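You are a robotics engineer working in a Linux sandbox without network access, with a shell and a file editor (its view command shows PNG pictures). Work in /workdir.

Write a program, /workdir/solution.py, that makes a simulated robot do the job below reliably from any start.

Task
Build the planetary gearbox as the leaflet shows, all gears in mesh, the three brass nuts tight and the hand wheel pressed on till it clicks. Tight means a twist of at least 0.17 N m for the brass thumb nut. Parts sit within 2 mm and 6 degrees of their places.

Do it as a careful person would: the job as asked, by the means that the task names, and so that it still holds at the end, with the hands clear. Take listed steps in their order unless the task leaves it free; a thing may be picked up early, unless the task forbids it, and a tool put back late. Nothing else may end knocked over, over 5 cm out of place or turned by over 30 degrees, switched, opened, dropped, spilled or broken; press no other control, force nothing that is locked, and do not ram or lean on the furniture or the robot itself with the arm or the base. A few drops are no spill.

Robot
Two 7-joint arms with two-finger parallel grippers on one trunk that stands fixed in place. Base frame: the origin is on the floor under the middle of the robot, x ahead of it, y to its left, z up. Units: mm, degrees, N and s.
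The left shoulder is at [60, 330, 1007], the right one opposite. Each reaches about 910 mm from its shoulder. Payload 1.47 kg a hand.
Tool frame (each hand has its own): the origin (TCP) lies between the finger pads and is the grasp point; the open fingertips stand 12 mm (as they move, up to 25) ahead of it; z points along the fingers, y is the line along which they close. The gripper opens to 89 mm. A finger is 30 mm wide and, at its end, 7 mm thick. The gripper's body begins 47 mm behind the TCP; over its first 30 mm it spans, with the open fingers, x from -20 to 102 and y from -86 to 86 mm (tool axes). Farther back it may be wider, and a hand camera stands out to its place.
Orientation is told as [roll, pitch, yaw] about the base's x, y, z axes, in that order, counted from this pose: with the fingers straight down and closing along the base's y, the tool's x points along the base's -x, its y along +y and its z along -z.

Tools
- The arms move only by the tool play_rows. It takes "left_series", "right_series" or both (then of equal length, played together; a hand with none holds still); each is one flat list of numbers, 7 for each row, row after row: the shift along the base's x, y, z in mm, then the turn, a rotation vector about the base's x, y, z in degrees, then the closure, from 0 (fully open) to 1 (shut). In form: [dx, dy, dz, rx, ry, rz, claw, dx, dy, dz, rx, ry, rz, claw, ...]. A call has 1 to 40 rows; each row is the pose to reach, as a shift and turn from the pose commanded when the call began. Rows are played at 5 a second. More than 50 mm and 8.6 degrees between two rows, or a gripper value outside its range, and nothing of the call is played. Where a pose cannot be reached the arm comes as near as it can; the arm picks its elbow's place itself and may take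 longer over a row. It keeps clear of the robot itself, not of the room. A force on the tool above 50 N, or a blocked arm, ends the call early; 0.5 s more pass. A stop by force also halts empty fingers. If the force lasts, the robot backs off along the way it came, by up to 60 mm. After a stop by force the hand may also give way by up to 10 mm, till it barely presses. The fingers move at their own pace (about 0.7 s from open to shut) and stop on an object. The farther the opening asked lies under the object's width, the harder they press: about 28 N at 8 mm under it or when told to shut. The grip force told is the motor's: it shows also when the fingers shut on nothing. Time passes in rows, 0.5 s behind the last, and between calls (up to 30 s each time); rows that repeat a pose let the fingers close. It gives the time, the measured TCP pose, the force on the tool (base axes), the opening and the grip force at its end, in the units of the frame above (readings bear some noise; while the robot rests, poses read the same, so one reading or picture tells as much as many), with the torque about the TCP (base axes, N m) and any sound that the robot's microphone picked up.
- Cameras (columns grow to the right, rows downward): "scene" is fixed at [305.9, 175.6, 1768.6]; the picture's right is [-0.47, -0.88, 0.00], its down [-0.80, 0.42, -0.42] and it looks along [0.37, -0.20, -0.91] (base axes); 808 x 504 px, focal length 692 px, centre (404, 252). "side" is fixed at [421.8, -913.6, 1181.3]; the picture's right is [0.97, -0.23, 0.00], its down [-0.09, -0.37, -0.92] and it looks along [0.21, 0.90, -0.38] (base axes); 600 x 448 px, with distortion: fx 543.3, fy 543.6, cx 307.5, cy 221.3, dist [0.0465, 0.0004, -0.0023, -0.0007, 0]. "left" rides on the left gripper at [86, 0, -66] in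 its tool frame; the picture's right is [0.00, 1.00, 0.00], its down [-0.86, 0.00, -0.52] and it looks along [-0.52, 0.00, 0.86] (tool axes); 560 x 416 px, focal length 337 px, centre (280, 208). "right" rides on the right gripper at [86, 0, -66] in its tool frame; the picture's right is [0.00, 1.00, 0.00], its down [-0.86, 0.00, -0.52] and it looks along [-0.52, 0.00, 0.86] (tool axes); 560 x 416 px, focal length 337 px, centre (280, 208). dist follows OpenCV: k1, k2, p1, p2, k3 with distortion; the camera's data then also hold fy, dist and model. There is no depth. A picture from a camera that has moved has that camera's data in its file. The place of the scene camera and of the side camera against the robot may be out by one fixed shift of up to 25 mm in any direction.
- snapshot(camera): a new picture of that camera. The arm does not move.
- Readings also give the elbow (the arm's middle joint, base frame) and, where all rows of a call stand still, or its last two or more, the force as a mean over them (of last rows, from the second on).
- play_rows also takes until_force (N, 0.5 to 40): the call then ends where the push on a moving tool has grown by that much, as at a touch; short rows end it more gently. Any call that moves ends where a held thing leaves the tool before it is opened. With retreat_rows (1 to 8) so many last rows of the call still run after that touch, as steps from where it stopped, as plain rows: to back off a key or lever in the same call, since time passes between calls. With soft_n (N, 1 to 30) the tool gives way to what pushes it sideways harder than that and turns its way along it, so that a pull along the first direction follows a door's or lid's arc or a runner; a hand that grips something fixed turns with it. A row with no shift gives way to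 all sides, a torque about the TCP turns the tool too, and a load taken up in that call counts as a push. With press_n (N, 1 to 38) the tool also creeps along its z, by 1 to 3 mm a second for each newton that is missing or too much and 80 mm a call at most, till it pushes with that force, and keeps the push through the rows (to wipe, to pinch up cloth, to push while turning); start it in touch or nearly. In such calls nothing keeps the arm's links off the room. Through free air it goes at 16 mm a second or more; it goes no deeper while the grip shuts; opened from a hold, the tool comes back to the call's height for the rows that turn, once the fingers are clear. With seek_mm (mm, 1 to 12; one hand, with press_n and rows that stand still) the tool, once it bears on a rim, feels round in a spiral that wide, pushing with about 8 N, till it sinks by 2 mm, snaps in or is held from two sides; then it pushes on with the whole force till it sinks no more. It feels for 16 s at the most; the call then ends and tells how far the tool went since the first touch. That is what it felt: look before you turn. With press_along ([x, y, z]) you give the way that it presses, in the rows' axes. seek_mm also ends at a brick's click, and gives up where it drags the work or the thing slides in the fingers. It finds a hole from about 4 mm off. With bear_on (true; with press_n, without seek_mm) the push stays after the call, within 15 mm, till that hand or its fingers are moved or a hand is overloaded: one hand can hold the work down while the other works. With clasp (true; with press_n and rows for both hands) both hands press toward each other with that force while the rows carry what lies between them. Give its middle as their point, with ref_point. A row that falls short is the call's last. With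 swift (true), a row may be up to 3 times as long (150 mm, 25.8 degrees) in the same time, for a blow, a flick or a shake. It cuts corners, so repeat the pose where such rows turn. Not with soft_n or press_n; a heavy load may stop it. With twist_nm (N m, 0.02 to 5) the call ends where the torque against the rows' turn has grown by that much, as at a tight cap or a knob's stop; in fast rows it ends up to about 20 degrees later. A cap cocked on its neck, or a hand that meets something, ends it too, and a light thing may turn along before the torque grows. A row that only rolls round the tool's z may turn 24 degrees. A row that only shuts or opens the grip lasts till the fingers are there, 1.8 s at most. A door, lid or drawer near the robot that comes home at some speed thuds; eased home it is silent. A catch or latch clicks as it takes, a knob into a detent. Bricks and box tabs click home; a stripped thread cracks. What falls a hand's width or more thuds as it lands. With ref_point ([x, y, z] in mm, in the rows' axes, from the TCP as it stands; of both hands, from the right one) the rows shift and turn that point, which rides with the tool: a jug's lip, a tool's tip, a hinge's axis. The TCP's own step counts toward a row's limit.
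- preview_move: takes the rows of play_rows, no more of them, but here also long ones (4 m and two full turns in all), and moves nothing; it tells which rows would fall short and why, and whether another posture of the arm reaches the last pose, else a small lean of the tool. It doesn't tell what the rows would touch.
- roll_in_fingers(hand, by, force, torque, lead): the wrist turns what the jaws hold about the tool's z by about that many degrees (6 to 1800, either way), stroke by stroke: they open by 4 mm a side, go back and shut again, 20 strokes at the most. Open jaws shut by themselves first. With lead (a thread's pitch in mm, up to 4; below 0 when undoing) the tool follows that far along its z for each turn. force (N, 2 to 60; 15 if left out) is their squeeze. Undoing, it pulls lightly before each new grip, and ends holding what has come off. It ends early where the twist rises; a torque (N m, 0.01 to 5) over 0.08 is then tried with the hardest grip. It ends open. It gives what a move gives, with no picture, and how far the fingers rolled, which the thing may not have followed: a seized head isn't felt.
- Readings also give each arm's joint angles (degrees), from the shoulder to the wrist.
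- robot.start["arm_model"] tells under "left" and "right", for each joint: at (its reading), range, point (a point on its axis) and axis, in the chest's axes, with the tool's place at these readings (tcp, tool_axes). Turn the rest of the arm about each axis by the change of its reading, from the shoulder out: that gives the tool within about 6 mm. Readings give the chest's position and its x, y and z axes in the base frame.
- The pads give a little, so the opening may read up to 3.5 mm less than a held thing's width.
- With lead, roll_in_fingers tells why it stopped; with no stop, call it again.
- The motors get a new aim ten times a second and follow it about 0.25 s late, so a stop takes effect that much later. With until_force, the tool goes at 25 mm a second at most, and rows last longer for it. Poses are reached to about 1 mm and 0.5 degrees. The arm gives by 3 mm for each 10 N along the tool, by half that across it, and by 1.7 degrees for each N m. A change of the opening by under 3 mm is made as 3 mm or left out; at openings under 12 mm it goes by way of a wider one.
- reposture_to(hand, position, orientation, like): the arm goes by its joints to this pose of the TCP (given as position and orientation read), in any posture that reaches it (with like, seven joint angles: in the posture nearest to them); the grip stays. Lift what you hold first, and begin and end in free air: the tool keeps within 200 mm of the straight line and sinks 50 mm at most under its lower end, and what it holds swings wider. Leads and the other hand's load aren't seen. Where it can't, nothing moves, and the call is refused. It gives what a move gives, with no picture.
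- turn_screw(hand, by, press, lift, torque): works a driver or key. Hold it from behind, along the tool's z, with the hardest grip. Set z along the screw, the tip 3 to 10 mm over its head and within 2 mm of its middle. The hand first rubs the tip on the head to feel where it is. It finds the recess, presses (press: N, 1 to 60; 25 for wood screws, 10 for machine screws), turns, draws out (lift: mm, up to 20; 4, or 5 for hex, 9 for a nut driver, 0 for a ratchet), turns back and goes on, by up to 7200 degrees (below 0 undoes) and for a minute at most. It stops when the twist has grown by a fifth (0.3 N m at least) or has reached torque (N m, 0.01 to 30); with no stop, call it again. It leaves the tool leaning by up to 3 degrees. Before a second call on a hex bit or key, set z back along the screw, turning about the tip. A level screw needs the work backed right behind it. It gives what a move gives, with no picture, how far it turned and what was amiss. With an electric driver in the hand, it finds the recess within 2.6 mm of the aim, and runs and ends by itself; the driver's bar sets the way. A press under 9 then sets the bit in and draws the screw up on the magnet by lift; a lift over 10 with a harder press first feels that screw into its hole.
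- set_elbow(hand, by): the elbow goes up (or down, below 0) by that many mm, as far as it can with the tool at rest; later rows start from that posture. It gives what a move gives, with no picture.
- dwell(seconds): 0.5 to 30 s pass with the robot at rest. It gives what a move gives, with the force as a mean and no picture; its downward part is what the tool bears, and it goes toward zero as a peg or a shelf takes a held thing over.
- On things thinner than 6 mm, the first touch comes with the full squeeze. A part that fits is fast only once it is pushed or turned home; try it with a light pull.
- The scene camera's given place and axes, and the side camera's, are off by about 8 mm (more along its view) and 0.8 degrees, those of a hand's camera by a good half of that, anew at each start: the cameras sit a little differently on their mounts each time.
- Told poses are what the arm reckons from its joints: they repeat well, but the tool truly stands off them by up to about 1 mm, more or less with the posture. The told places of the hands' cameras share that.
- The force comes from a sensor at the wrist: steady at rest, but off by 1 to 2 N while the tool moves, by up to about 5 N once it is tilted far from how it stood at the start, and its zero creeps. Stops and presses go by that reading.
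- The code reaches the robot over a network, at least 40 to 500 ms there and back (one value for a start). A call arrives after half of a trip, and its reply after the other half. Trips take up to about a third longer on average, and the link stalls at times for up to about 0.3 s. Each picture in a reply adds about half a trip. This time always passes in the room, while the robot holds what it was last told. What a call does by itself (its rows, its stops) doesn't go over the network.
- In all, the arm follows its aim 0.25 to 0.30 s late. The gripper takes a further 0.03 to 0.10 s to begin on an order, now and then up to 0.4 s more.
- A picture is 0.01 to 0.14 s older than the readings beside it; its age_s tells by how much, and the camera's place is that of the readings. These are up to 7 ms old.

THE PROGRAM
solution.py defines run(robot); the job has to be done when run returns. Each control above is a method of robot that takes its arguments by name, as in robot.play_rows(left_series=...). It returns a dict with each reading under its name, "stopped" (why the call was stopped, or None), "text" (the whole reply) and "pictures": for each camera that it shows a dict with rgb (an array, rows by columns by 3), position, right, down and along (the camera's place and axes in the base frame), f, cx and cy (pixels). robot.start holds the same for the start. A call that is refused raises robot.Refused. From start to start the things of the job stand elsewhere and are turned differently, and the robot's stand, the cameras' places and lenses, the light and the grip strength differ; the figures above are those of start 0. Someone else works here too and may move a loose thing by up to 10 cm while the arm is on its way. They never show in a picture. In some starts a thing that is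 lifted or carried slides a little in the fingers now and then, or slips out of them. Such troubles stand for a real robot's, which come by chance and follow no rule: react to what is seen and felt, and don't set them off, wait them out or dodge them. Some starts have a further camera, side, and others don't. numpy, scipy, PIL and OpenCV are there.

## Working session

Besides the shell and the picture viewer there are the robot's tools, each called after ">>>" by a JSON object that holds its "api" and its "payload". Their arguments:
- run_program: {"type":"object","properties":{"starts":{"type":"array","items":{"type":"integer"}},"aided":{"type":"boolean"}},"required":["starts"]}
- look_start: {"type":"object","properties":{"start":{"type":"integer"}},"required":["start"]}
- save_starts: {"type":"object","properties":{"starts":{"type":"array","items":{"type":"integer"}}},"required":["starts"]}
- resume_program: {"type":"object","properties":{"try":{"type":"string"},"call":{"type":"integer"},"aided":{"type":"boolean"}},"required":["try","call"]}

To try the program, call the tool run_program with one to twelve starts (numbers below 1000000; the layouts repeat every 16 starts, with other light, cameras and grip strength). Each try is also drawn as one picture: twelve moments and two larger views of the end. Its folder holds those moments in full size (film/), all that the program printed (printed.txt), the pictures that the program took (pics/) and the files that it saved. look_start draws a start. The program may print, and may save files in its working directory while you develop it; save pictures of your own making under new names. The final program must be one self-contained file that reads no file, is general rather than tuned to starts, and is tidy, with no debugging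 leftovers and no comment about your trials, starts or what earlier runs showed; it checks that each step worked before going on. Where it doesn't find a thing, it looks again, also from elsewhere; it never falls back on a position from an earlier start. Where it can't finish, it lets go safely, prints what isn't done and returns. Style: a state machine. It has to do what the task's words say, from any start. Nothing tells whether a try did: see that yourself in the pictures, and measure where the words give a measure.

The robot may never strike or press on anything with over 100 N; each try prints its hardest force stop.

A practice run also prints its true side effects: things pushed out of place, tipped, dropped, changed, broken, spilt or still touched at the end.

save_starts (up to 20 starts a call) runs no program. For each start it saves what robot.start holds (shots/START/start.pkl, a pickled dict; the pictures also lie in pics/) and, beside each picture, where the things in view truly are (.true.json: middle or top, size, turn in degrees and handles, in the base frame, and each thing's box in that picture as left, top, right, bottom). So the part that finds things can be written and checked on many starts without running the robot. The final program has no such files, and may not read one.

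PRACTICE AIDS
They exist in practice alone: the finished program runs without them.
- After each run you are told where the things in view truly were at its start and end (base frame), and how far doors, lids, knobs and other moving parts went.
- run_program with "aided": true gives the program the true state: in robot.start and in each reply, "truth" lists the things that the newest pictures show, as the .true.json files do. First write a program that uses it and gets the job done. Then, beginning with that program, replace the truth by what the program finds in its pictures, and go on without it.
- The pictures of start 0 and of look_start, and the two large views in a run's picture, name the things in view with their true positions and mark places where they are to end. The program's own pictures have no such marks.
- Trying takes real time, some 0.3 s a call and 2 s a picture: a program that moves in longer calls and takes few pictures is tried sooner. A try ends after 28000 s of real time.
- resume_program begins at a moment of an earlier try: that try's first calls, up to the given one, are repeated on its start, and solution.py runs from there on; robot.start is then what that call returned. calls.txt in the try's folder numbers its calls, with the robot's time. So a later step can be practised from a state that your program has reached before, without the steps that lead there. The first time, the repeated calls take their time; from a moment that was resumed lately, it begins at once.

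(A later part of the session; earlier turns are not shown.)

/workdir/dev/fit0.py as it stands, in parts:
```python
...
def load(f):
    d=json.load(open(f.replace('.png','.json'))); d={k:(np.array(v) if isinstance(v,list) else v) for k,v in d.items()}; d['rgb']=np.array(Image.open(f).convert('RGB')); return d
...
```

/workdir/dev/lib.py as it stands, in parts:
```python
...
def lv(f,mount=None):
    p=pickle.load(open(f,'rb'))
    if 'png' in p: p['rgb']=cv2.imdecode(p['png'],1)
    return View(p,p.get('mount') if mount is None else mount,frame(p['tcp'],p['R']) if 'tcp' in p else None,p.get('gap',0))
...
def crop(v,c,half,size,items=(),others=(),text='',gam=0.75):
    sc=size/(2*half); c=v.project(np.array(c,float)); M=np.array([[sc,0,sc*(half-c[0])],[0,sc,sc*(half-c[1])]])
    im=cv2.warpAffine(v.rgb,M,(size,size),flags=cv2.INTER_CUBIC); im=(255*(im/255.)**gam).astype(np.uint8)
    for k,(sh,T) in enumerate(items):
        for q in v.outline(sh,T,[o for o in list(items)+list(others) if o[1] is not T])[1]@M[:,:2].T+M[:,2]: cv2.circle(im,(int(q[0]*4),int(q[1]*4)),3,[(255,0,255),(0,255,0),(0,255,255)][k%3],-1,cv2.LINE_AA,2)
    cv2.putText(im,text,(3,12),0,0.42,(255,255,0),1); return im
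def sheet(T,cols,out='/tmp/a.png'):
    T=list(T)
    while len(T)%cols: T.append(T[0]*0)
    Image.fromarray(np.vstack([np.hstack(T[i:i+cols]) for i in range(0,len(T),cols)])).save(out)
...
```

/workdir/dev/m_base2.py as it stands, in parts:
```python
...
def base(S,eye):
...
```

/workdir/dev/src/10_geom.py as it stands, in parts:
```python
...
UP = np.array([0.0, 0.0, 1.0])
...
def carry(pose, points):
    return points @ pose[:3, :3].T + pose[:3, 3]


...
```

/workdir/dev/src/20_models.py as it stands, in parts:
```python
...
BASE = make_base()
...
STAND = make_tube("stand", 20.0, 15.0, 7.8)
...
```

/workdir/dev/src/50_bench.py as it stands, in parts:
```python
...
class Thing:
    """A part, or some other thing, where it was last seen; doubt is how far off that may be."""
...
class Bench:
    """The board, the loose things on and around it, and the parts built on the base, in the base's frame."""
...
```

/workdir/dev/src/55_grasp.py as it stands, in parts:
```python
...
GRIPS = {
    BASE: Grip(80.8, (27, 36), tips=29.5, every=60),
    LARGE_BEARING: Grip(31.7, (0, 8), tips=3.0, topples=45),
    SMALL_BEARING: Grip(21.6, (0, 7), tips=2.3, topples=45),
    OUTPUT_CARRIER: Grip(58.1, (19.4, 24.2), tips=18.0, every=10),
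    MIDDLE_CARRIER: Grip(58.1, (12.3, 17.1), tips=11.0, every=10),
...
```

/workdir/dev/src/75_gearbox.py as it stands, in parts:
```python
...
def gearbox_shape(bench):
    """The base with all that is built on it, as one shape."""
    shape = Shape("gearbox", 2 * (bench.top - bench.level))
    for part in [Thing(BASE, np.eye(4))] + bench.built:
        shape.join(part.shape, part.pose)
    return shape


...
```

```bash
cd /workdir; X="settled|^       |^  grip" dev/lg 019_start3 670 706; echo ------; dev/lg 019_start12 | grep -E "CHECK|TROUBLE" | awk '{ if ($1=="TROUBLE") printf "\n%s\n",$0; else printf "%s %s %s %s| ", $2,$3,$4,$5} END{print ""}' | cut -c1-1200
```

```text
CHECK 670 t1953 fetch hand wheel
 held v215 [-7.83 -0.23 32.32] p2.7 r0.2 h105.5 0.80
CHECK 676 t1962 fit_part hand wheel
 held v216 [-6.84 -0.13 31.91] p0.8 r0.3 h105.5 0.60
 box [216] [624.1 -67.46 754.71] h1.0 t0.0 0.56
 held v217 [-8.13 -0.08 32.35] p3.6 r0.2 h105.7 0.80
 box [217] [624.07 -67.48 754.77] h1.0 t0.0 0.55
 held v218 [-7.96 -0.11 32.58] p3.2 r0.2 h105.4 0.79
 box [218] [623.97 -67.59 754.75] h1.1 t0.0 0.56
 !stop t1983.7 p[628.5 -65.3 895.62] F[-0.2 -0.1 1.] M[0.01, -0.03, -0.03] g45.4/24.0 touch
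 lowered 9.5 lat [-1.4 0.7] mouth [-1.7 0.3] 0.0 F [-0.2 -0.1 1.]
 !stop t1995.6 p[628.8 -65.9 888.52] F[-0.5 0. 1.8] M[-0.03, -0.01, -0.03] g45.4/23.5 touch
 lowered 2.4 lat [-1.1 0.1] mouth [-0.8 0.5] 0.0 F [-0.5 0. 1.8]
CHECK 689 t1998 check hand wheel
 box [220] [623.35 -67.23 752.45] h0.4 t0.0 0.54
 SEATED hand wheel v220 [-0.4 -0.3 5.3] h0.5 t0.5 s0.67
 float v220 [-1.7 0.3]h-36.6
CHECK 693 t2002 press
 box [221] [623.37 -67.87 750.54] h0.5 t0.0 0.45
 !stop t2026.9 p[623.2 -68.1 900.02] F[-0.3 0.2 1.5] M[-0.02, -0.07, -0.03] g0.0/22.0 touch
 !short t2029.1 p[623.2 -67.8 899.72] F[-1.6 -0.5 15.8] M[-0.11, 0.06, -0.02] g0.0/22.7 
 !short t2031.3 p[623.6 -67.5 899.12] F[-4.1 -1.4 28.2] M[-0.13, 0.17, -0.02] g0.0/22.5 
 !short t2033.5 p[623.4 -67.6 898.32] F[-8.2 -3.6 40.3] M[-0.23, 0.35, -0.02] g0.0/22.1 {'heard': 'snap'}
 !short t2035.7 p[618.3 -69.8 927.62] F[-0.4 0. 0.9] M[-0.01, -0.06, -0.03] g0.0/23.0 
CHECK 702 t2036 choose
CHECK 702 t2036 finish
------
48 t116 make_room large| 52 t153 plan_move large| 52 t153 move_part large| 62 t177 choose large| 62 t177 make_room large| 62 t177 shift_base large| 86 t226 choose large| 90 t232 fetch large| 96 t248 fit_part large| 106 t268 check large| 116 t296 choose output| 120 t303 fetch output| 126 t326 fit_part output| 134 t346 check output| 138 t351 choose planet| 143 t366 fetch planet| 149 t385 fit_part planet| 167 t427 check planet| 178 t455 choose planet| 183 t470 fetch planet| 190 t492 fit_part planet| 201 t518 check planet| 211 t540 choose planet| 215 t547 fetch planet| 221 t562 fit_part planet| 228 t580 check planet| 237 t600 mesh_planets ring| 295 t731 choose ring| 301 t750 fetch ring| 307 t769 fit_part ring| 316 t801 check ring| 320 t806 choose middle| 326 t825 fetch middle| 332 t845 fit_part middle| 339 t860 check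 middle| 348 t880 choose planet| 357 t904 choose planet| 361 t918 fetch planet| 367 t930 fit_part planet| 379 t967 check planet| 389 t993 choose planet| 398 t1017 choose planet| 406 t1040 choose planet| 414 t1063 choose planet| 418 t1077 fetch planet| 424 t1098 fit_part planet| 432 t1122 check planet| 443 t1156 choose planet| 448 t1169 fetch planet| 454 t1182 fit_part plane
TROUBLE mesh_planets the gearbox does not show as it should
475 t1246 recover ring| 483 t1265 mesh_planets ring| 523 t1363 choose ring| 528 t1380 plan_move ring| 528 t1380 move_part ring| 
TROUBLE move_part the left arm did not get through
535 t1402 recover ring| 544 t1422 mesh_planets ring| 544 t1422 choose ring| 549 t1437 fetch ring| 555 t1453 fit_part ring| 562 t1480 check ring| 566 t1485 choose input| 571 t1502 fetch input| 577 t1513 fit_part input| 585 t1540 check input| 595 t1565 choose cover| 599 t1575 fetch cover| 605 t1591 fit_part cover| 614 t1627 check cover| 618 t1631 choose small| 622 t1640 fetch small| 628 t1660 fit_part small| 
TROUBLE fit_part the right arm did not get through
629 t1661 recover small| 635 t1669 choose small| 635 t1669 search small| 653 t1712 choose small| 657 t1730 fetch small| 663 t1744 fit_part small| 673 t1783 check small| 677 t1787 choose nut| 681 t1794 fetch nut| 689 t1816 fit_part nut| 699 t1854 check nut| 703 t1861 tighten_nut nut| 712 t2032 choose nut| 717 t2044 fetch nut| 723 t2053 fit_part nut| 732 t2085 check nut| 736 t2092 tighten_nut nut| 743 t2229 choose nut| 747 t2237 fetch nut| 753 t2245 fit_part nut| 
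TROUBLE fit_part the gearbox does not show as it should
755 t2252 recover nut| 766 t2277 choose nut| 770 t2284 fetch nut| 776 t2296 fit_part nut| 786 t2332 check nut| 790 t2339 tighten_nut spacer| 
TROUBLE tighten_nut the gearbox does not show as it should
792 t2342 recover spacer| 798 t2356 choose spacer| 806 t2372 choose spacer| 811 t2388 fetch spacer| 817 t2408 fit_part spacer| 
TROUBLE fit_part the gearbox does not show as it should
819 t2412 recover spacer| 831 t2446 choose spacer| 836 t2463 fetch spacer| 842 t2488 fit_part spacer| 
TROUBLE fit_part the spacer does not go in
878 t2597 recover spacer| 890 t2624 choose spacer| 895 t2642 fetch spacer| 901 t2671 fit_part spacer| 
TROUBLE fit_part the spacer does not go in
936 t2774 recover spacer| 948 t2802 choose spacer| 954 t2822 fetch spacer| 960 t2852 fit_part spacer| 
TROUBLE fit_part the gearbox does not show as it should
967 t2878 recover spacer| 979 t2912 choose spacer| 984 t2930 fetch spacer| 990 t2958 fit_part spacer| 
TROUBLE fit_part the gearbox does not show as it should
992 t2962 recover spacer| 1004 t2996 choose spacer| 1010 t3016 fetch spacer| 1016 t3043 fit_part spacer| 
TROUBLE fit_part the spacer does not go in
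1051 t3146 recover spacer| 1063 t3174 choose spacer| 1069 t3194 fetch spacer| 1075 t3225 fit_part spacer| 
TROUBLE fit_part the spacer does not go in
1110 t3328 recover spacer| 1122 t3357 choose spacer| 1127 t3375 fetch spacer| 1133 t3404 fit_part spacer| 
TROUBLE fit_part the spacer does not go in
1170 t3514 finish spacer| 
```

```bash
cd /workdir; X="settled|^       |^  grip|^  held" dev/lg 019_start12 130 301 | head -120
```

```text
CHECK 134 t346 check output carrier
 box [48] [628.63 -30.74 754.11] h-0.1 t0.0 0.74
 SEATED output carrier v48 [0.4 -0.3 0.6] h-1.8 t0.3 s0.74
 float v48 [0.2 -0.4]h-1.8
CHECK 138 t351 choose planet
 inspect planet v50 [602.98 79.97 753.8] h54.1 t0.0
CHECK 143 t366 fetch planet
CHECK 149 t385 fit_part planet
 box [53] [627.02 -31.28 754.1] h-0.6 t0.0 0.58
 box [54] [627.4 -31.4 754.3] h-0.7 t0.0 0.57
 box [55] [627.47 -31.24 754.31] h-0.6 t0.0 0.58
 !stop t405.8 p[618. -11.4 833.87] F[0.2 0.3 0.2] M[-0.06, 0.04, -0.02] g24.1/24.6 touch
 lowered 7.3 lat [0.6 0.3] mouth [0.8 -0.] 0.0 F [0.2 0.3 0.2]
 !stop t416.0 p[619.4 -11.7 834.47] F[0.1 0.6 0.4] M[-0.05, 0.04, -0.01] g24.1/24.5 touch
 lowered 7.9 lat [1.9 0.2] mouth [1.6 -0.5] 0.0 F [0.1 0.6 0.4]
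 lowered -0.3 lat [0.8 0.1] mouth [0. 0.4] 0.0 F [0. 0.9 1.8]
CHECK 167 t427 check planet
 box [57] [627.75 -31.41 754.15] h-0.3 t0.0 0.57
 SEATED planet v57 [0.6 -0.4 2.4] h-1.7 t4.3 s0.48
 box [58] [628.56 -30.99 754.17] h-0.1 t0.0 0.61
 pushed -0.5
 float v57 [-0.2 -1.]h-2.6 [-10. 18.1]c-0.5/0.7
CHECK 178 t455 choose planet
 inspect planet v60 [547.06 59.14 749.56] h85.6 t59.8
CHECK 183 t470 fetch planet
CHECK 190 t492 fit_part planet
 box [63] [628.78 -30.92 754.4] h-0.1 t0.0 0.59
 box [64] [628.73 -30.73 753.86] h-0.2 t0.0 0.61
 box [65] [628.82 -30.98 753.99] h-0.2 t0.0 0.60
 lowered -0.4 lat [0.4 -0.4] mouth [-0.2 -2.] 0.0 F [-0.4 -1.1 2.1]
CHECK 201 t518 check planet
 box [67] [628.49 -30.83 753.72] h-0.1 t0.0 0.56
 SEATED planet v67 [1.1 -0.5 3.] h-0.0 t1.8 s0.61
 box [68] [628.53 -30.73 753.58] h-0.1 t0.0 0.49
 !short t538.7 p[651.5 -30.3 832.55] F[0.1 -0.7 7.8] M[0.02, 0.06, 0.01] g0.0/21.8 
 !short t540.4 p[650.1 -30.6 861.05] F[-0.1 -0.7 0.4] M[0.09, 0.0, 0.01] g0.0/22.4 
 pushed 0.1
 float v67 [1.1 -0.1]h-1.4 [-9. 19.2]c1.8/2.0 [22.9 -0.6]c0.7/1.1
CHECK 211 t540 choose planet
 inspect planet v70 [600.26 -194.91 753.8] h-61.0 t0.0
CHECK 215 t547 fetch planet
CHECK 221 t562 fit_part planet
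 box [73] [628.53 -30.83 754.03] h0.0 t0.0 0.53
 box [74] [628.36 -30.78 754.27] h-0.0 t0.0 0.52
 lowered -0.6 lat [0.1 -0.6] mouth [0.7 0.2] 0.0 F [0.2 -0.4 0.7]
CHECK 228 t580 check planet
 box [76] [628.46 -30.83 753.68] h-0.1 t0.0 0.63
 SEATED planet v76 [0.6 0.7 4.] h-0.3 t1.5 s0.54
 box [77] [628.23 -30.64 754.] h0.0 t0.0 0.54
 pushed -0.2
 float v76 [-9.1 18.8]c1.1/1.7 [22.7 -0.6]c0.7/1.1 [-10. -19.]c1.3/1.3
CHECK 237 t600 mesh_planets ring
 box [78] [628.57 -30.98 753.82] h-0.1 t0.0 0.47
 box [79] [628.6 -30.88 753.82] h-0.1 t0.0 0.51
 float v79 [-10.4 18.3]c-0.2/0.2 [22.1 -0.4]c0.7/1.2 [-10.2 -19.5]c1.9/1.7
 box [80] [628.37 -30.75 754.38] h-0.1 t0.0 0.49
 box [81] [628.67 -30.67 753.74] h-0.2 t0.0 0.53
 float v81 [-10.3 18.4]c-0.2/0.6 [21.8 -0.6]c0.2/1.3 [-11.1 -18.9]c1.0/0.8
 box [82] [629.02 -30.78 754.9] h-0.2 t0.0 0.50
 box [83] [628.66 -30.58 753.84] h-0.0 t0.0 0.54
 float v83 [-10.9 18.5]c0.1/0.2 [21.9 0.2]c0.8/0.6 [-10.6 -18.9]c1.0/1.0
 box [84] [628.42 -30.93 754.15] h-0.1 t0.0 0.52
 box [85] [628.78 -30.83 753.91] h-0.1 t0.0 0.58
 float v85 [-10.8 18.6]c0.3/0.3 [21.8 0.3]c1.0/0.9 [-10.5 -19.1]c1.3/1.2
 box [86] [628.29 -30.85 754.04] h-0.2 t0.0 0.50
 box [87] [628.87 -31.07 753.86] h-0.1 t0.0 0.58
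 float v87 [-10.8 18.7]c0.2/0.3 [21.9 0.3]c1.1/0.9 [-10.5 -19.]c1.1/1.0
 box [88] [628.36 -30.73 754.21] h-0.0 t0.0 0.50
 box [89] [628.58 -30.81 753.79] h-0.1 t0.0 0.58
 float v89 [-10.8 18.6]c0.2/0.3 [21.9 0.4]c1.2/1.0 [-10.6 -18.7]c1.0/1.0
CHECK 295 t731 choose ring
 inspect ring v91 [775.6 66.97 753.8] h119.7 t0.0
CHECK 301 t750 fetch ring
```

```bash
cd /workdir; X="settled|^       |^  grip" dev/lg 019_start12 571 880 | grep -v TEXT | cut -c1-130 | head -150
```

```text
CHECK 571 t1502 fetch input sun
 held v181 [0.41 -0.11 49.21] p0.8 r0.2 h0.5 0.47
CHECK 577 t1513 fit_part input sun
 held v182 [0.76 -0.01 49.25] p0.0 r0.2 h-0.7 0.55
 box [182] [628.85 -31.05 755.] h-0.0 t0.0 0.49
 held v183 [0.71 0.03 49.24] p0.2 r0.2 h-0.4 0.51
 box [183] [628.91 -31.23 755.08] h-0.0 t0.0 0.50
 lowered -0.7 lat [-0.2 0.7] mouth [0.3 -0.1] 0.8 F [0.4 -0.8 2.]
CHECK 585 t1540 check input sun
 box [185] [628.87 -31.22 754.47] h0.0 t0.0 0.60
 SEATED input sun v185 [1. 0.4 6.2] h1.0 t1.1 s0.61
 box [186] [628.76 -31.11 754.7] h-0.0 t0.0 0.49
 !short t1563.5 p[630.4 -30.3 888.55] F[-0.5 -1.6 9.6] M[0.13, 0.09, 0.01] g0.0/22.4 
 !short t1565.2 p[628.4 -30.6 916.15] F[0.2 -1.2 0.8] M[0.17, 0.05, 0.0] g0.0/22.6 
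 pushed 0.8
 float v185 [0.2 0.6]h33.4
CHECK 595 t1565 choose cover
 inspect cover v188 [788.28 -418.16 748.58] h176.3 t10.7
CHECK 599 t1575 fetch cover
 held v190 [-5.87 0.01 32.67] p10.5 r0.1 h-149.5 0.49
CHECK 605 t1591 fit_part cover
 held v191 [-5.94 0.16 32.87] p10.6 r0.2 h-149.3 0.53
 box [191] [628.95 -30.99 754.84] h-0.1 t0.0 0.53
 held v192 [-5.99 0.22 33.01] p10.5 r0.2 h-149.3 0.52
 box [192] [628.85 -31.13 754.83] h-0.1 t0.0 0.54
 lowered 0.5 lat [0.4 0.6] mouth [0. 0.] 0.0 F [0.2 -0.5 2.4]
CHECK 614 t1627 check cover
 box [194] [628.87 -31.16 754.74] h-0.1 t0.0 0.75
 SEATED cover v194 [0.3 0.4 0.8] h-0.1 t0.5 s0.56
 float v194 [0.4 -0.]h33.4
CHECK 618 t1631 choose small bearing
 inspect small bearing v196 [619.44 -135.43 753.8] h-0.1 t0.0
CHECK 622 t1640 fetch small bearing
 held v198 [-1.29 0.09 27.47] p0.7 r0.2 h30.0 0.70
CHECK 628 t1660 fit_part small bearing
 !stop t1661.3 p[624.2 -86.1 884.65] F[0.4 -0.7 0.9] M[0.11, 0.05, 0.0] g11.5/0.0 stopped in row 5 (right hand): the held thing le
 stopped in row 5 (right hand): the held thing left the tool; the commanded pose is now the measured one [-5.8 -55.5 -14.9]
TROUBLE fit_part the right arm did not get through
CHECK 629 t1661 recover small bearing
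CHECK 635 t1669 choose small bearing
CHECK 635 t1669 search small bearing
CHECK 653 t1712 choose small bearing
 inspect small bearing v210 [622.57 -111. 753.8] h4.7 t0.0
CHECK 657 t1730 fetch small bearing
 held v212 [0.04 -0.15 26.91] p2.5 r-0.0 h90.0 0.57
CHECK 663 t1744 fit_part small bearing
 held v213 [-0.57 0.34 26.98] p1.3 r0.0 h89.9 0.61
 box [213] [628.94 -30.77 754.95] h0.1 t0.0 0.52
 held v214 [0.03 0.01 26.88] p-0.8 r0.0 h90.0 0.62
 box [214] [629.17 -30.55 755.12] h0.1 t0.0 0.51
 held v215 [-0.61 0.3 26.91] p-0.2 r0.0 h90.0 0.68
 box [215] [628.93 -30.65 755.] h0.2 t0.0 0.52
 lowered 5.2 lat [0.6 -0.] mouth [0.4 -0.] 0.0 F [-0.2 -2. 3.6]
CHECK 673 t1783 check small bearing
 box [217] [628.83 -30.96 754.79] h-0.1 t0.0 0.62
 SEATED small bearing v217 [0.3 0.4 0.2] h0.1 t2.0 s0.75
 float v217 [0.7 -1.7]h33.4
CHECK 677 t1787 choose nut
 inspect nut v219 [530.07 -80.22 739.8] h-0.0 t0.0
CHECK 681 t1794 fetch nut
 held v221 [-0.89 0.16 30.64] p-0.3 r0.0 h-179.9 0.81
CHECK 689 t1816 fit_part nut
 held v222 [-2.04 0.18 30.63] p1.7 r0.1 h179.7 0.70
 box [222] [627.99 -30.43 755.44] h-0.5 t0.0 0.46
 held v223 [-1.59 0.23 30.67] p1.4 r0.1 h179.8 0.66
 box [223] [628.24 -30.42 755.44] h-0.5 t0.0 0.48
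 !stop t1844.9 p[605.2 10.7 869.77] F[-0.2 1. 1.2] M[-0.15, -0.06, -0.01] g23.5/24.3 touch
 nut z83.6 t1844.9 p[605.2 10.7 869.77] F[-0.2 1. 1.2] M[-0.15, -0.06, -0.01] g23.5/24.3 touch
 !short t1850.7 p[605.4 10. 868.47] F[0.7 1.4 3.] M[-0.09, -0.07, 0.01] g23.2/24.1 
 nut z82.3 t1850.7 p[605.4 10. 868.47] F[0.7 1.4 3.] M[-0.09, -0.07, 0.01] g23.2/24.1 
CHECK 699 t1854 check nut
 box [225] [627.63 -31.05 755.33] h0.1 t0.0 0.53
 SEATED nut v225 [-0.1 0.6 -0.8] h0.1 t1.4 s0.66
 float v225 [3. -0.7]h43.4
CHECK 703 t1861 tighten_nut nut
 box [226] [627.27 -31.27 755.51] h0.1 t0.0 0.44
 * t1945.7 p[603.7 9.5 867.27] F[-0.4 0.7 0.4] M[-0.08, -0.06, -0.01] g36.1/0.1 {'fingers rolled': 1080.0, 'strokes': 7}
 * t2006.7 p[604.3 9.1 865.47] F[-0.6 0.5 0.2] M[-0.06, -0.08, -0.01] g36.4/0.1 {'fingers rolled': 900.0, 'strokes': 6}
 * t2029.9 p[604.3 9.2 864.87] F[-0.7 0.5 0.2] M[-0.06, -0.11, 0.0] g35.6/0.0 the twist at the wrist rose to the torque asked for 
CHECK 712 t2032 choose nut
 inspect nut v228 [553.09 -366.25 753.8] h5.5 t0.0
CHECK 717 t2044 fetch nut
 held v230 [0.38 -0.16 30.42] p-1.4 r0.1 h14.9 0.81
CHECK 723 t2053 fit_part nut
 held v231 [-1.06 -0.33 30.42] p1.5 r0.1 h15.1 0.80
 box [231] [627.87 -30.6 754.68] h0.1 t0.0 0.41
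 held v232 [-1.18 -0.18 30.38] p1.6 r0.1 h14.9 0.76
 box [232] [628.05 -30.52 755.04] h0.1 t0.0 0.42
 !stop t2075.2 p[605.3 -71.1 868.85] F[1. -1.5 -1.9] M[0.17, -0.04, -0.03] g23.5/25.0 touch
 nut z83.4 t2075.2 p[605.3 -71.1 868.85] F[1. -1.5 -1.9] M[0.17, -0.04, -0.03] g23.5/25.0 touch
 !short t2081.2 p[604.7 -69.5 868.15] F[-2.2 0.5 3.9] M[0.22, 0.07, 0.01] g23.2/23.8 
 nut z82.7 t2081.2 p[604.7 -69.5 868.15] F[-2.2 0.5 3.9] M[0.22, 0.07, 0.01] g23.2/23.8 
CHECK 732 t2085 check nut
 box [234] [627.87 -30.1 755.35] h0.2 t0.0 0.54
 SEATED nut v234 [0. -0.3 0.] h-0.0 t0.6 s0.71
 float v234 [2.1 -0.3]h43.4
CHECK 736 t2092 tighten_nut nut
 box [235] [628.14 -30.05 755.63] h-0.1 t0.0 0.44
 * t2171.9 p[604.3 -70. 867.65] F[-0.4 -1.4 0.7] M[0.2, -0.05, 0.0] g35.6/0.0 {'fingers rolled': 1070.0, 'strokes': 7}
 * t2227.0 p[604.3 -70.6 865.95] F[-0.3 -0.9 0.2] M[0.13, -0.04, 0.0] g35.6/0.0 the twist at the wrist rose to the torque asked fo
CHECK 743 t2229 choose nut
 inspect nut v237 [636.2 -415.02 739.8] h3.9 t0.0
CHECK 747 t2237 fetch nut
 held v239 [0.22 -0.4 30.37] p-1.8 r0.1 h89.8 0.83
CHECK 753 t2245 fit_part nut
 held v240 [-0.87 -0.22 30.38] p-1.2 r0.0 h89.9 0.86
TROUBLE fit_part the gearbox does not show as it should
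CHECK 755 t2252 recover nut
 !stop t2265.3 p[696.9 -158.2 784.45] F[0.1 -1.4 0.8] M[0.21, -0.02, -0.01] g24.1/25.9 touch
CHECK 766 t2277 choose nut
 inspect nut v244 [696.89 -158.3 753.8] h-6.2 t0.0
CHECK 770 t2284 fetch nut
 held v246 [0.24 0.02 30.98] p-1.2 r-0.0 h-14.7 0.86
CHECK 776 t2296 fit_part nut
 held v247 [-1.39 -0.1 30.76] p1.7 r0.0 h-14.6 0.77
 box [247] [627.44 -30.81 754.85] h-0.1 t0.0 0.41
 held v248 [-1.54 -0.3 30.78] p2.0 r-0.0 h-14.5 0.75
 box [248] [627.36 -31.01 754.9] h-0.2 t0.0 0.43
 !stop t2322.2 p[673.8 -30.6 869.65] F[0.8 -1.7 -0.6] M[0.17, -0.05, -0.02] g23.5/25.4 touch
 nut z83.9 t2322.2 p[673.8 -30.6 869.65] F[0.8 -1.7 -0.6] M[0.17, -0.05, -0.02] g23.5/25.4 touch
 !short t2328.3 p[673.8 -30.1 868.75] F[-1.9 1.5 3.7] M[0.22, 0.02, 0.0] g23.5/25.9 
 nut z83.0 t2328.3 p[673.8 -30.1 868.75] F[-1.9 1.5 3.7] M[0.22, 0.02, 0.0] g23.5/25.9 
CHECK 786 t2332 check nut
 box [250] [628.22 -30.43 754.07] h-0.2 t0.0 0.57
 SEATED nut v250 [-0. 0.1 1.1] h0.0 t0.3 s0.78
 float v250 [1.8 -0.6]h43.4
CHECK 790 t2339 tighten_nut spacer
TROUBLE tighten_nut the gearbox does not show as it should
CHECK 792 t2342 recover spacer
CHECK 798 t2356 choose spacer
 inspect spacer v255 None
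CHECK 806 t2372 choose spacer
 inspect spacer v259 [530.21 143.72 739.8] h0.1 t0.0
CHECK 811 t2388 fetch spacer
 held v261 [-4.24 0.3 32.22] p4.7 r0.6 h-9.4 0.55
CHECK 817 t2408 fit_part spacer
 held v262 [-4.17 0.43 32.22] p4.9 r0.5 h-9.2 0.62
TROUBLE fit_part the gearbox does not show as it should
CHECK 819 t2412 recover spacer
CHECK 831 t2446 choose spacer
 inspect spacer v266 [698.9 92.13 753.8] h12.0 t0.0
CHECK 836 t2463 fetch spacer
 held v268 [-5.07 0.27 32.58] p3.9 r0.5 h21.0 0.50
CHECK 842 t2488 fit_part spacer
 held v269 [-5.58 0.61 32.63] p3.9 r0.5 h20.9 0.55
 box [269] [627.31 -30.8 755.26] h-0.3 t0.0 0.43
 held v270 [-7.23 0.4 34.53] p6.0 r1.4 h12.5 0.62
 box [270] [627.74 -30.95 755.61] h-0.3 t0.0 0.42
 held v271 [-7.01 0.51 34.52] p4.9 r1.4 h12.7 0.56
 box [271] [627.66 -30.71 755.09] h-0.5 t0.0 0.41
```

```bash
cd /workdir/dev; cat > /tmp/v1.py <<'E'
from lib import *
def state(run,c):
    S=pickle.load(open(f'/workdir/runs/{run}/c{c:04d}.pkl','rb')); SH={s.name:s for s in list(GRIPS)+[STAND]}
    b=Bench(S['board']); b.leaflet=S['leaflet']; b.table=S['table']; b.base=Thing(BASE,S['base']); b.built=[Thing(SH[x[0]],x[1]) for x in S['built']]
    return b
T=[]
for run,c,ns in (('019_start12',842,(269,250,251)),('019_start3',693,(209,211,221))):
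    b=state(run,c)
    for n in ns:
        v=lv(f'/workdir/runs/{run}/v{n:03d}.pkl'); T.append(crop(v,carry(b.base.pose,UP*75),150,520,[(gearbox_shape(b),b.base.pose)],text=str(n)))
sheet(T,3)
E
PYTHONPATH=. python3 /tmp/v1.py
```

```text
Traceback (most recent call last):
  File "/tmp/v1.py", line 1, in <module>
    from lib import *
  File "/workdir/dev/lib.py", line 3, in <module>
    for _f in sorted(glob.glob('/workdir/dev/src/*.py')): exec(compile(open(_f).read(),_f,'exec'))
                                                          ~~~~^^^^^^^^^^^^^^^^^^^^^^^^^^^^^^^^^^^^
  File "/workdir/dev/src/10_geom.py", line 4, in <module>
    import cv2
ModuleNotFoundError: No module named 'cv2'
```

View /tmp/a.png

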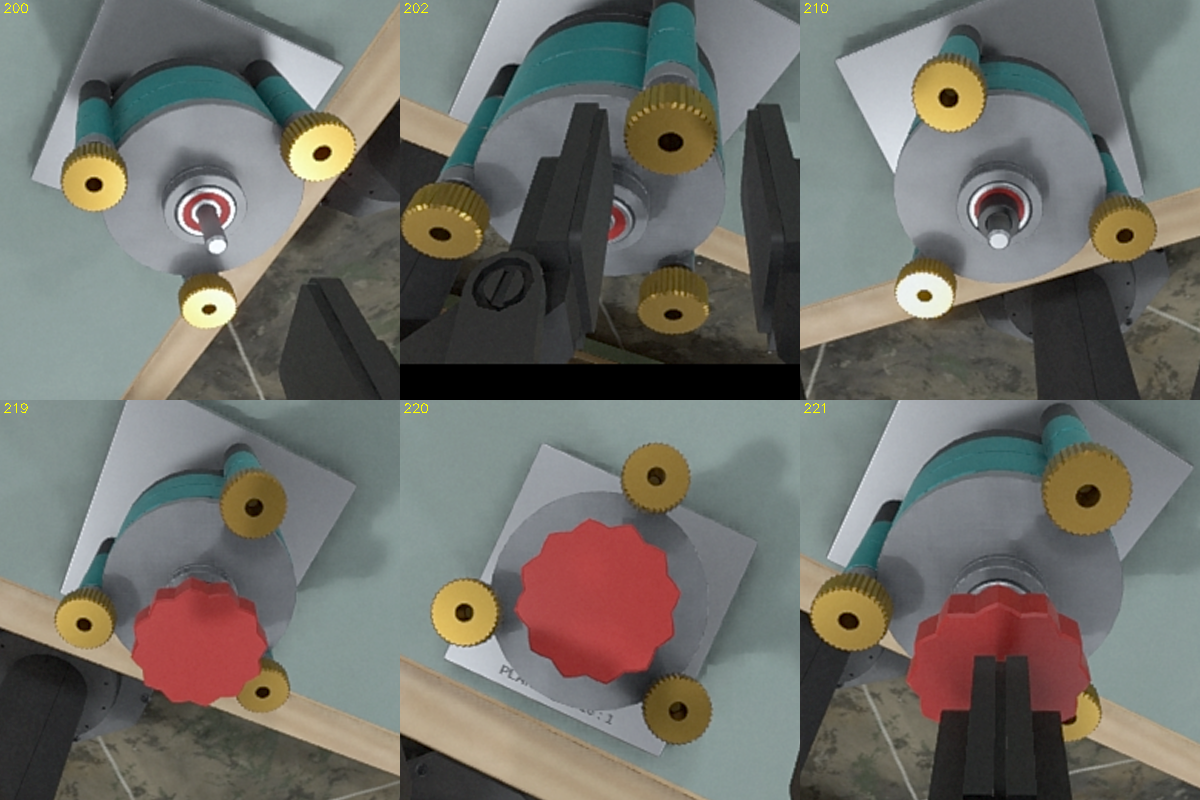

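```bash
cd /workdir/dev; cat >> lib.py <<'E'
def state(run,c):
    S=pickle.load(open(f'/workdir/runs/{run}/c{c:04d}.pkl','rb')); SH={s.name:s for s in list(GRIPS)+[STAND]}
    b=Bench(S['board']); b.leaflet=S['leaflet']; b.table=S['table']; b.base=Thing(BASE,S['base']); b.built=[Thing(SH[x[0]],x[1]) for x in S['built']]
    b.things=[Thing(SH[x[0]],x[1],x[2]) for x in S['things'] if isinstance(x[0],str)]; b.S=S
    return b
def rv(run,n): return lv(f'/workdir/runs/{run}/v{n:03d}.pkl')
E
cat > py <<'E'
#!/bin/sh
cd /workdir/dev; (echo "from lib import *"; cat) > /workdir/dev/_t$$.py; python3 _t$$.py "$@"; rm -f _t$$.py
E
chmod +x py; ./py <<'E'
T=[]
for run,c,ns in (('019_start12',842,(269,250,251)),('019_start3',693,(209,211,221))):
    b=state(run,c)
    for n in ns:
        v=rv(run,n); T.append(crop(v,carry(b.base.pose,UP*75),150,520,[(gearbox_shape(b),b.base.pose)],text=str(n)))
sheet(T,3)
E
```

```text
(no output)
```

View /tmp/a.png

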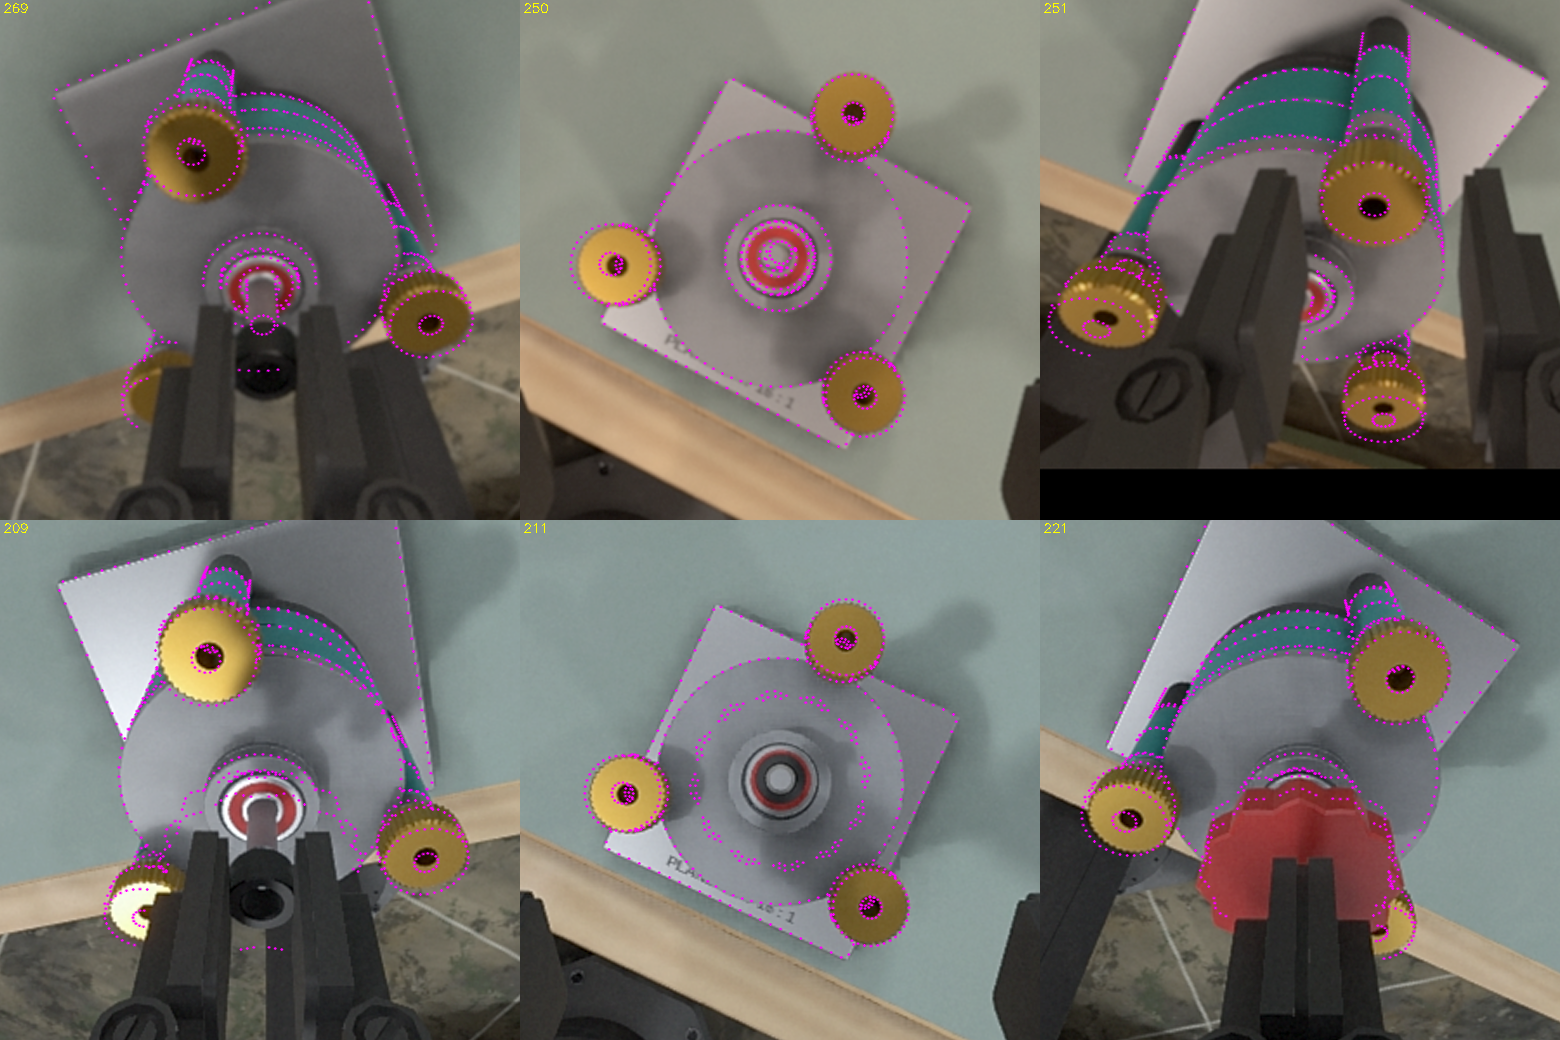

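```bash
cd /workdir; X="settled|^       |^  grip|^  held|^  box" dev/lg 019_start0 60 460 | cut -c1-140 | grep -v -E "CHECK.*(fetch|choose|check)" | head -130
```

```text
CHECK 62 t202 make_room large bearing
CHECK 62 t202 shift_base large bearing
 !stop t231.2 p[622.9 -23.4 799.9] F[-0.2 0.6 -8.3] M[-0.04, -0.13, 0.0] g80.8/27.3 touch
 trim right [0. 0. 0.39]
 trim left [0. 0. 1.42]
 inspect large bearing v32 [639.03 -249.56 755.] h0.0 t0.0
CHECK 97 t298 fit_part large bearing
 !stop t316.6 p[617.6 -23.1 817.19] F[-0.3 0.4 0.4] M[0.01, -0.23, 0.01] g31.2/24.3 stopped in row 11 (right hand): the force on the tool pa
 stopped in row 11 (right hand): the force on the tool passed its limit at 50 N (the readings are from after the stop); the commanded pose i
 lowered 5.9 lat [-0.6 -0.1] mouth [0. 0.] 0.0 F [-0.3 0.4 0.4]
 SEATED large bearing v38 [-0.3 0.1 0.4] h-0.4 t0.7 s0.87
 float v38 
 inspect output carrier v40 [812.52 -233.42 754.91] h21.7 t4.0
CHECK 113 t337 plan_move output carrier
CHECK 113 t337 move_part output carrier
 !stop t366.9 p[656.4 -281.8 792.19] F[-1.7 0.2 -0.8] M[0.06, -0.29, -0.04] g58.0/24.1 touch
 inspect output carrier v44 [659.87 -277.19 755.] h-20.1 t0.0
CHECK 133 t398 fit_part output carrier
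 lowered 1.3 lat [0.1 0.1] mouth [0. 0.] 0.0 F [-0.9 -0.2 0.2]
 SEATED output carrier v51 [-0. 0.2 -0.4] h0.2 t0.7 s0.81
 float v51 [0. 0.1]h0.2
 inspect planet v53 [604.62 80.04 755.] h24.9 t0.0
CHECK 163 t496 fit_part planet
 lowered 0.6 lat [-0.3 0.3] mouth [0.1 0.] 0.0 F [-1.2 0.1 2.2]
 SEATED planet v59 [-0. 0.4 1.4] h0.5 t0.3 s0.65
 float v59 [-0.2 0.2]h-0.6 [-11.1 -18.2]c0.1/1.2
 inspect planet v61 [553.57 82.21 754.74] h37.0 t0.4
CHECK 188 t583 fit_part planet
 lowered -0.0 lat [0.6 0.2] mouth [-0.2 0.] 0.0 F [-1.2 0. 2.2]
 SEATED planet v67 [0.5 -0.2 2.2] h-0.1 t0.9 s0.69
 float v67 [0.4 0.2]h-1.0 [-10.6 -18.5]c-0.0/0.1 [22.1 0.1]c0.8/0.5
 inspect planet v69 [530.65 135.41 741.] h10.7 t0.0
CHECK 211 t648 fit_part planet
 !stop t665.6 p[607.9 -6. 834.32] F[-0.1 0.3 0.1] M[-0.04, -0.05, 0.0] g24.0/23.8 touch
 lowered 7.7 lat [1.1 0.1] mouth [0.7 0.3] 0.0 F [-0.1 0.3 0.1]
 !stop t677.9 p[607.8 -7. 835.22] F[-0.2 0.6 0.] M[-0.03, -0.03, 0.01] g24.0/23.3 touch
 lowered 8.6 lat [1. -1.2] mouth [1.1 -0.4] 0.0 F [-0.2 0.6 0.]
 lowered -0.0 lat [0.6 0.2] mouth [0.2 1.1] 0.0 F [-0.9 0.6 2.2]
 SEATED planet v75 [0.7 -0.7 2.9] h0.1 t1.1 s0.70
 pushed -0.1
 float v75 [-10.5 -18.9]c0.5/0.5 [22.4 -0.2]c0.5/0.2 [-9.9 17.9]c0.1/0.7
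CHECK 239 t733 mesh_planets ring
 inspect ring v78 [750.72 122.97 755.] h88.7 t0.0
CHECK 250 t763 fit_part ring
 lowered -0.1 lat [0.2 0.6] mouth [0. 0.] 0.0 F [-0.8 0.4 1.9]
 SEATED ring v85 [-0.1 0.2 -0.4] h0.0 t0.8 s0.75
 float v85 [-10.6 -18.6]c0.0/0.2 [21.8 -0.3]c0.1/0.5 [-10.5 18.3]c-0.3/0.1
 inspect middle carrier v87 [775.84 -429.92 741.] h35.7 t0.0
CHECK 276 t856 fit_part middle carrier
 lowered 2.3 lat [0.4 0.4] mouth [0.3 -0.2] -0.8 F [-0.5 0.5 0.8]
 SEATED middle carrier v94 [-0.6 0.6 1.] h2.6 t0.3 s0.89
 float v94 [-0.6 0.4]h2.6
 inspect planet v96 [663.72 179.1 755.] h100.7 t0.0
CHECK 301 t923 fit_part planet
 !stop t942.8 p[606.6 -4.9 844.22] F[-0.4 0.3 0.8] M[-0.03, -0.12, 0.01] g24.0/24.6 touch
 lowered 1.1 lat [0.7 -0.3] mouth [-1.4 -0.1] 0.0 F [-0.4 0.3 0.8]
 SEATED planet v102 [-0.1 0.1 2.4] h-0.1 t1.6 s0.67
 !short t975.6 p[606.5 -1.3 851.19] F[-3.8 0.4 8.4] M[-0.05, -0.09, 0.0] g0.0/22.6 {'stops so far': '1, the hardest at 50 N'}
 pushed 0.1
 float v102 [0.4 -0.2]h2.3 [-11.1 18.3]c0.5/0.6
 inspect planet v105 [581.47 228.05 755.] h39.8 t0.0
CHECK 330 t1012 fit_part planet
 lowered 0.3 lat [-0.4 -0.8] mouth [0.4 0.7] 0.0 F [-0.6 0.5 1.5]
 SEATED planet v111 [0.4 -0.5 3.6] h0.5 t3.4 s0.69
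 !short t1072.6 p[641.8 -22.9 851.39] F[-0.6 0. 7.5] M[-0.08, -0.1, 0.04] g0.0/22.4 {'stops so far': '1, the hardest at 50 N'}
 !short t1074.7 p[639.7 -23. 880.09] F[-1.2 0.5 0.2] M[-0.05, -0.18, 0.03] g0.0/23.0 {'stops so far': '1, the hardest at 50 N'}
 pushed 0.0
 float v111 [-0.3 -1.7]h1.2 [-11.9 16.6]c1.4/2.2 [21.2 -1.5]c1.1/1.6
 inspect planet v114 [623.49 272.21 741.] h-2.8 t0.0
CHECK 361 t1109 fit_part planet
 lowered 1.3 lat [-0.4 -0.6] mouth [0.1 -2.] 0.0 F [-1.1 0.7 3.1]
 SEATED planet v120 [0.2 0. -0.3] h-2.4 t1.3 s0.32
TROUBLE check the planet is not in its place
CHECK 373 t1146 recover planet
CHECK 380 t1171 search planet
CHECK 399 t1226 search planet
CHECK 417 t1279 search planet
CHECK 435 t1335 search planet
CHECK 435 t1335 finish planet
```

```bash
cd /workdir; ls runs/019_start3 | grep -v -E "^[cv][0-9]+.pkl" ; ls runs/019_start3/film runs/019_start3/pics | head -30; du -sh runs; df -h /workdir | tail -1; cat runs/019_start3/printed.txt; tail -5 runs/019_start3/calls.txt; X="settled|^       |^  grip|^  box" dev/lg 019_start10 0 200 | cut -c1-200 | head -70
```

```text
calls.txt
film
film.png
log.txt
pics
printed.txt
solution.py
start.pkl
runs/019_start3/film:
00_0s.png
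01_50s.png
02_97s.png
03_199s.png
04_314s.png
05_438s.png
06_672s.png
07_879s.png
08_1090s.png
09_1381s.png
10_1663s.png
11_2044s.png

runs/019_start3/pics:
000_left.json
000_left.png
000_right.json
000_right.png
000_scene.json
000_scene.png
000_side.json
000_side.png
004_scene.json
004_scene.png
007_left.json
007_left.png
010_left.json
010_left.png
012_left.json
1.5G	runs
/dev/vda        252G  2.9G   79G   4% /
Not done: the hand wheel has not clicked
702 2035.7 s play_rows
703 2036.5 s play_rows
704 2037.3 s play_rows
705 2038.5 s play_rows
706 2043.7 s play_rows
 !stop t41.8 p[585.1 138.9 778.3] F[-0.8 -0.3 0.4] M[0.09, -0.06, 0.0] g0.0/22.3 touch
 !stop t95.9 p[585.1 80.7 778.3] F[-0.3 0.1 0.4] M[-0.05, 0.0, -0.01] g0.0/22.1 touch
 things riri777,166 riri746,339 ouca812,-81t5 mica719,-122 hawh595,-106 plpl668,247 nunu768,-319 plpl669,185 plpl552,228 nunu577,-262 plpl604,179 plpl594,382 plpl619,328 
CHECK 48 t112 make_room large bearing
 inspect small bearing v20 [539.1 -22.02 739.5] h-1.4 t0.0
CHECK 52 t149 plan_move large bearing
CHECK 52 t149 move_part large bearing
 held v22 [4.37 0.27 27.16] p2.1 r-0.0 h0.5 0.63
 !stop t165.2 p[593.8 -180. 780.8] F[0. 0.4 0.] M[-0.08, 0.01, 0.0] g21.7/25.4 touch
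CHECK 62 t168 choose large bearing
CHECK 62 t168 make_room large bearing
 inspect input sun v24 [624.86 89.74 753.5] h22.4 t0.0
CHECK 67 t183 plan_move large bearing
CHECK 67 t183 move_part large bearing
 held v26 [-0.15 0.38 49.27] p0.6 r-0.1 h45.7 0.52
 !stop t195.1 p[612. 174.4 831.5] F[0.5 -0.2 -0.4] M[0.03, 0.08, 0.0] g0.0/23.0 stopped in row 6 (left hand): the held thing left the tool; 
 stopped in row 6 (left hand): the held thing left the tool; the commanded pose is now the measured one [12.1 -91.6 16.8]
TROUBLE move_part the left arm did not get through
CHECK 74 t195 recover large bearing
CHECK 80 t204 choose large bearing
CHECK 80 t204 make_room large bearing
CHECK 80 t204 shift_base large bearing
 held v32 [1.65 0.52 45.43] p4.6 r-0.3 h59.9 0.66
 !stop t222.8 p[633.3 24.3 880.3] F[0.4 -0.7 -0.5] M[0.12, 0.08, -0.01] g70.9/0.0 stopped in row 7 (left hand): the held thing left the tool; 
 stopped in row 7 (left hand): the held thing left the tool; the commanded pose is now the measured one [20.2 3. 70.5]
TROUBLE shift_base the left arm did not get through
CHECK 91 t223 recover ring
CHECK 97 t230 choose ring
CHECK 97 t230 make_room ring
 inspect middle carrier v36 [718.12 -122.21 753.5] h72.4 t0.0
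CHECK 102 t276 plan_move ring
CHECK 102 t276 move_part ring
 held v38 [-0.08 0.06 31.74] p0.3 r-0.1 h50.3 0.78
 !stop t296.2 p[706.2 -370.4 771.5] F[0. 0.4 0.] M[-0.07, -0.01, -0.01] g57.6/22.8 touch
CHECK 112 t299 choose ring
CHECK 112 t299 make_room ring
 inspect hand wheel v40 [595.46 -107.37 755.22] h19.6 t0.3
CHECK 116 t307 plan_move ring
CHECK 116 t307 move_part ring
 held v42 [-0.38 -0.02 32.09] p0.4 r0.2 h-15.4 0.75
 !stop t325.1 p[586.3 -381.8 773.2] F[-0.3 0.2 -0.3] M[-0.06, -0.02, -0.01] g45.2/23.6 touch
CHECK 126 t328 choose ring
CHECK 126 t328 make_room ring
 inspect small bearing v44 [598.42 -178.99 753.5] h16.1 t0.0
CHECK 130 t336 plan_move ring
CHECK 130 t336 move_part ring
 held v46 [0.09 0.21 27.23] p-0.1 r0.0 h-0.2 0.65
 !stop t352.6 p[682.1 -262.7 780.8] F[0.1 0.3 -0.4] M[-0.05, -0.03, 0.0] g21.7/25.0 touch
CHECK 140 t356 choose ring
CHECK 140 t356 make_room ring
CHECK 140 t356 shift_base ring
TROUBLE shift_base the base is no longer where it was
CHECK 148 t375 recover ring
CHECK 154 t384 choose ring
CHECK 154 t384 make_room ring
 inspect cover v53 None
CHECK 162 t456 make_room ring
CHECK 162 t456 shift_base ring
CHECK 167 t501 make_room ring
CHECK 167 t501 shift_base ring
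TROUBLE shift_base there is no way to take the base
CHECK 171 t537 recover ring
CHECK 177 t575 choose ring
CHECK 177 t575 make_room ring
CHECK 177 t575 shift_base ring
TROUBLE shift_base there is no way to take the base
CHECK 181 t582 recover ring
CHECK 187 t620 choose ring
CHECK 187 t620 make_room ring
CHECK 187 t620 shift_base ring
```

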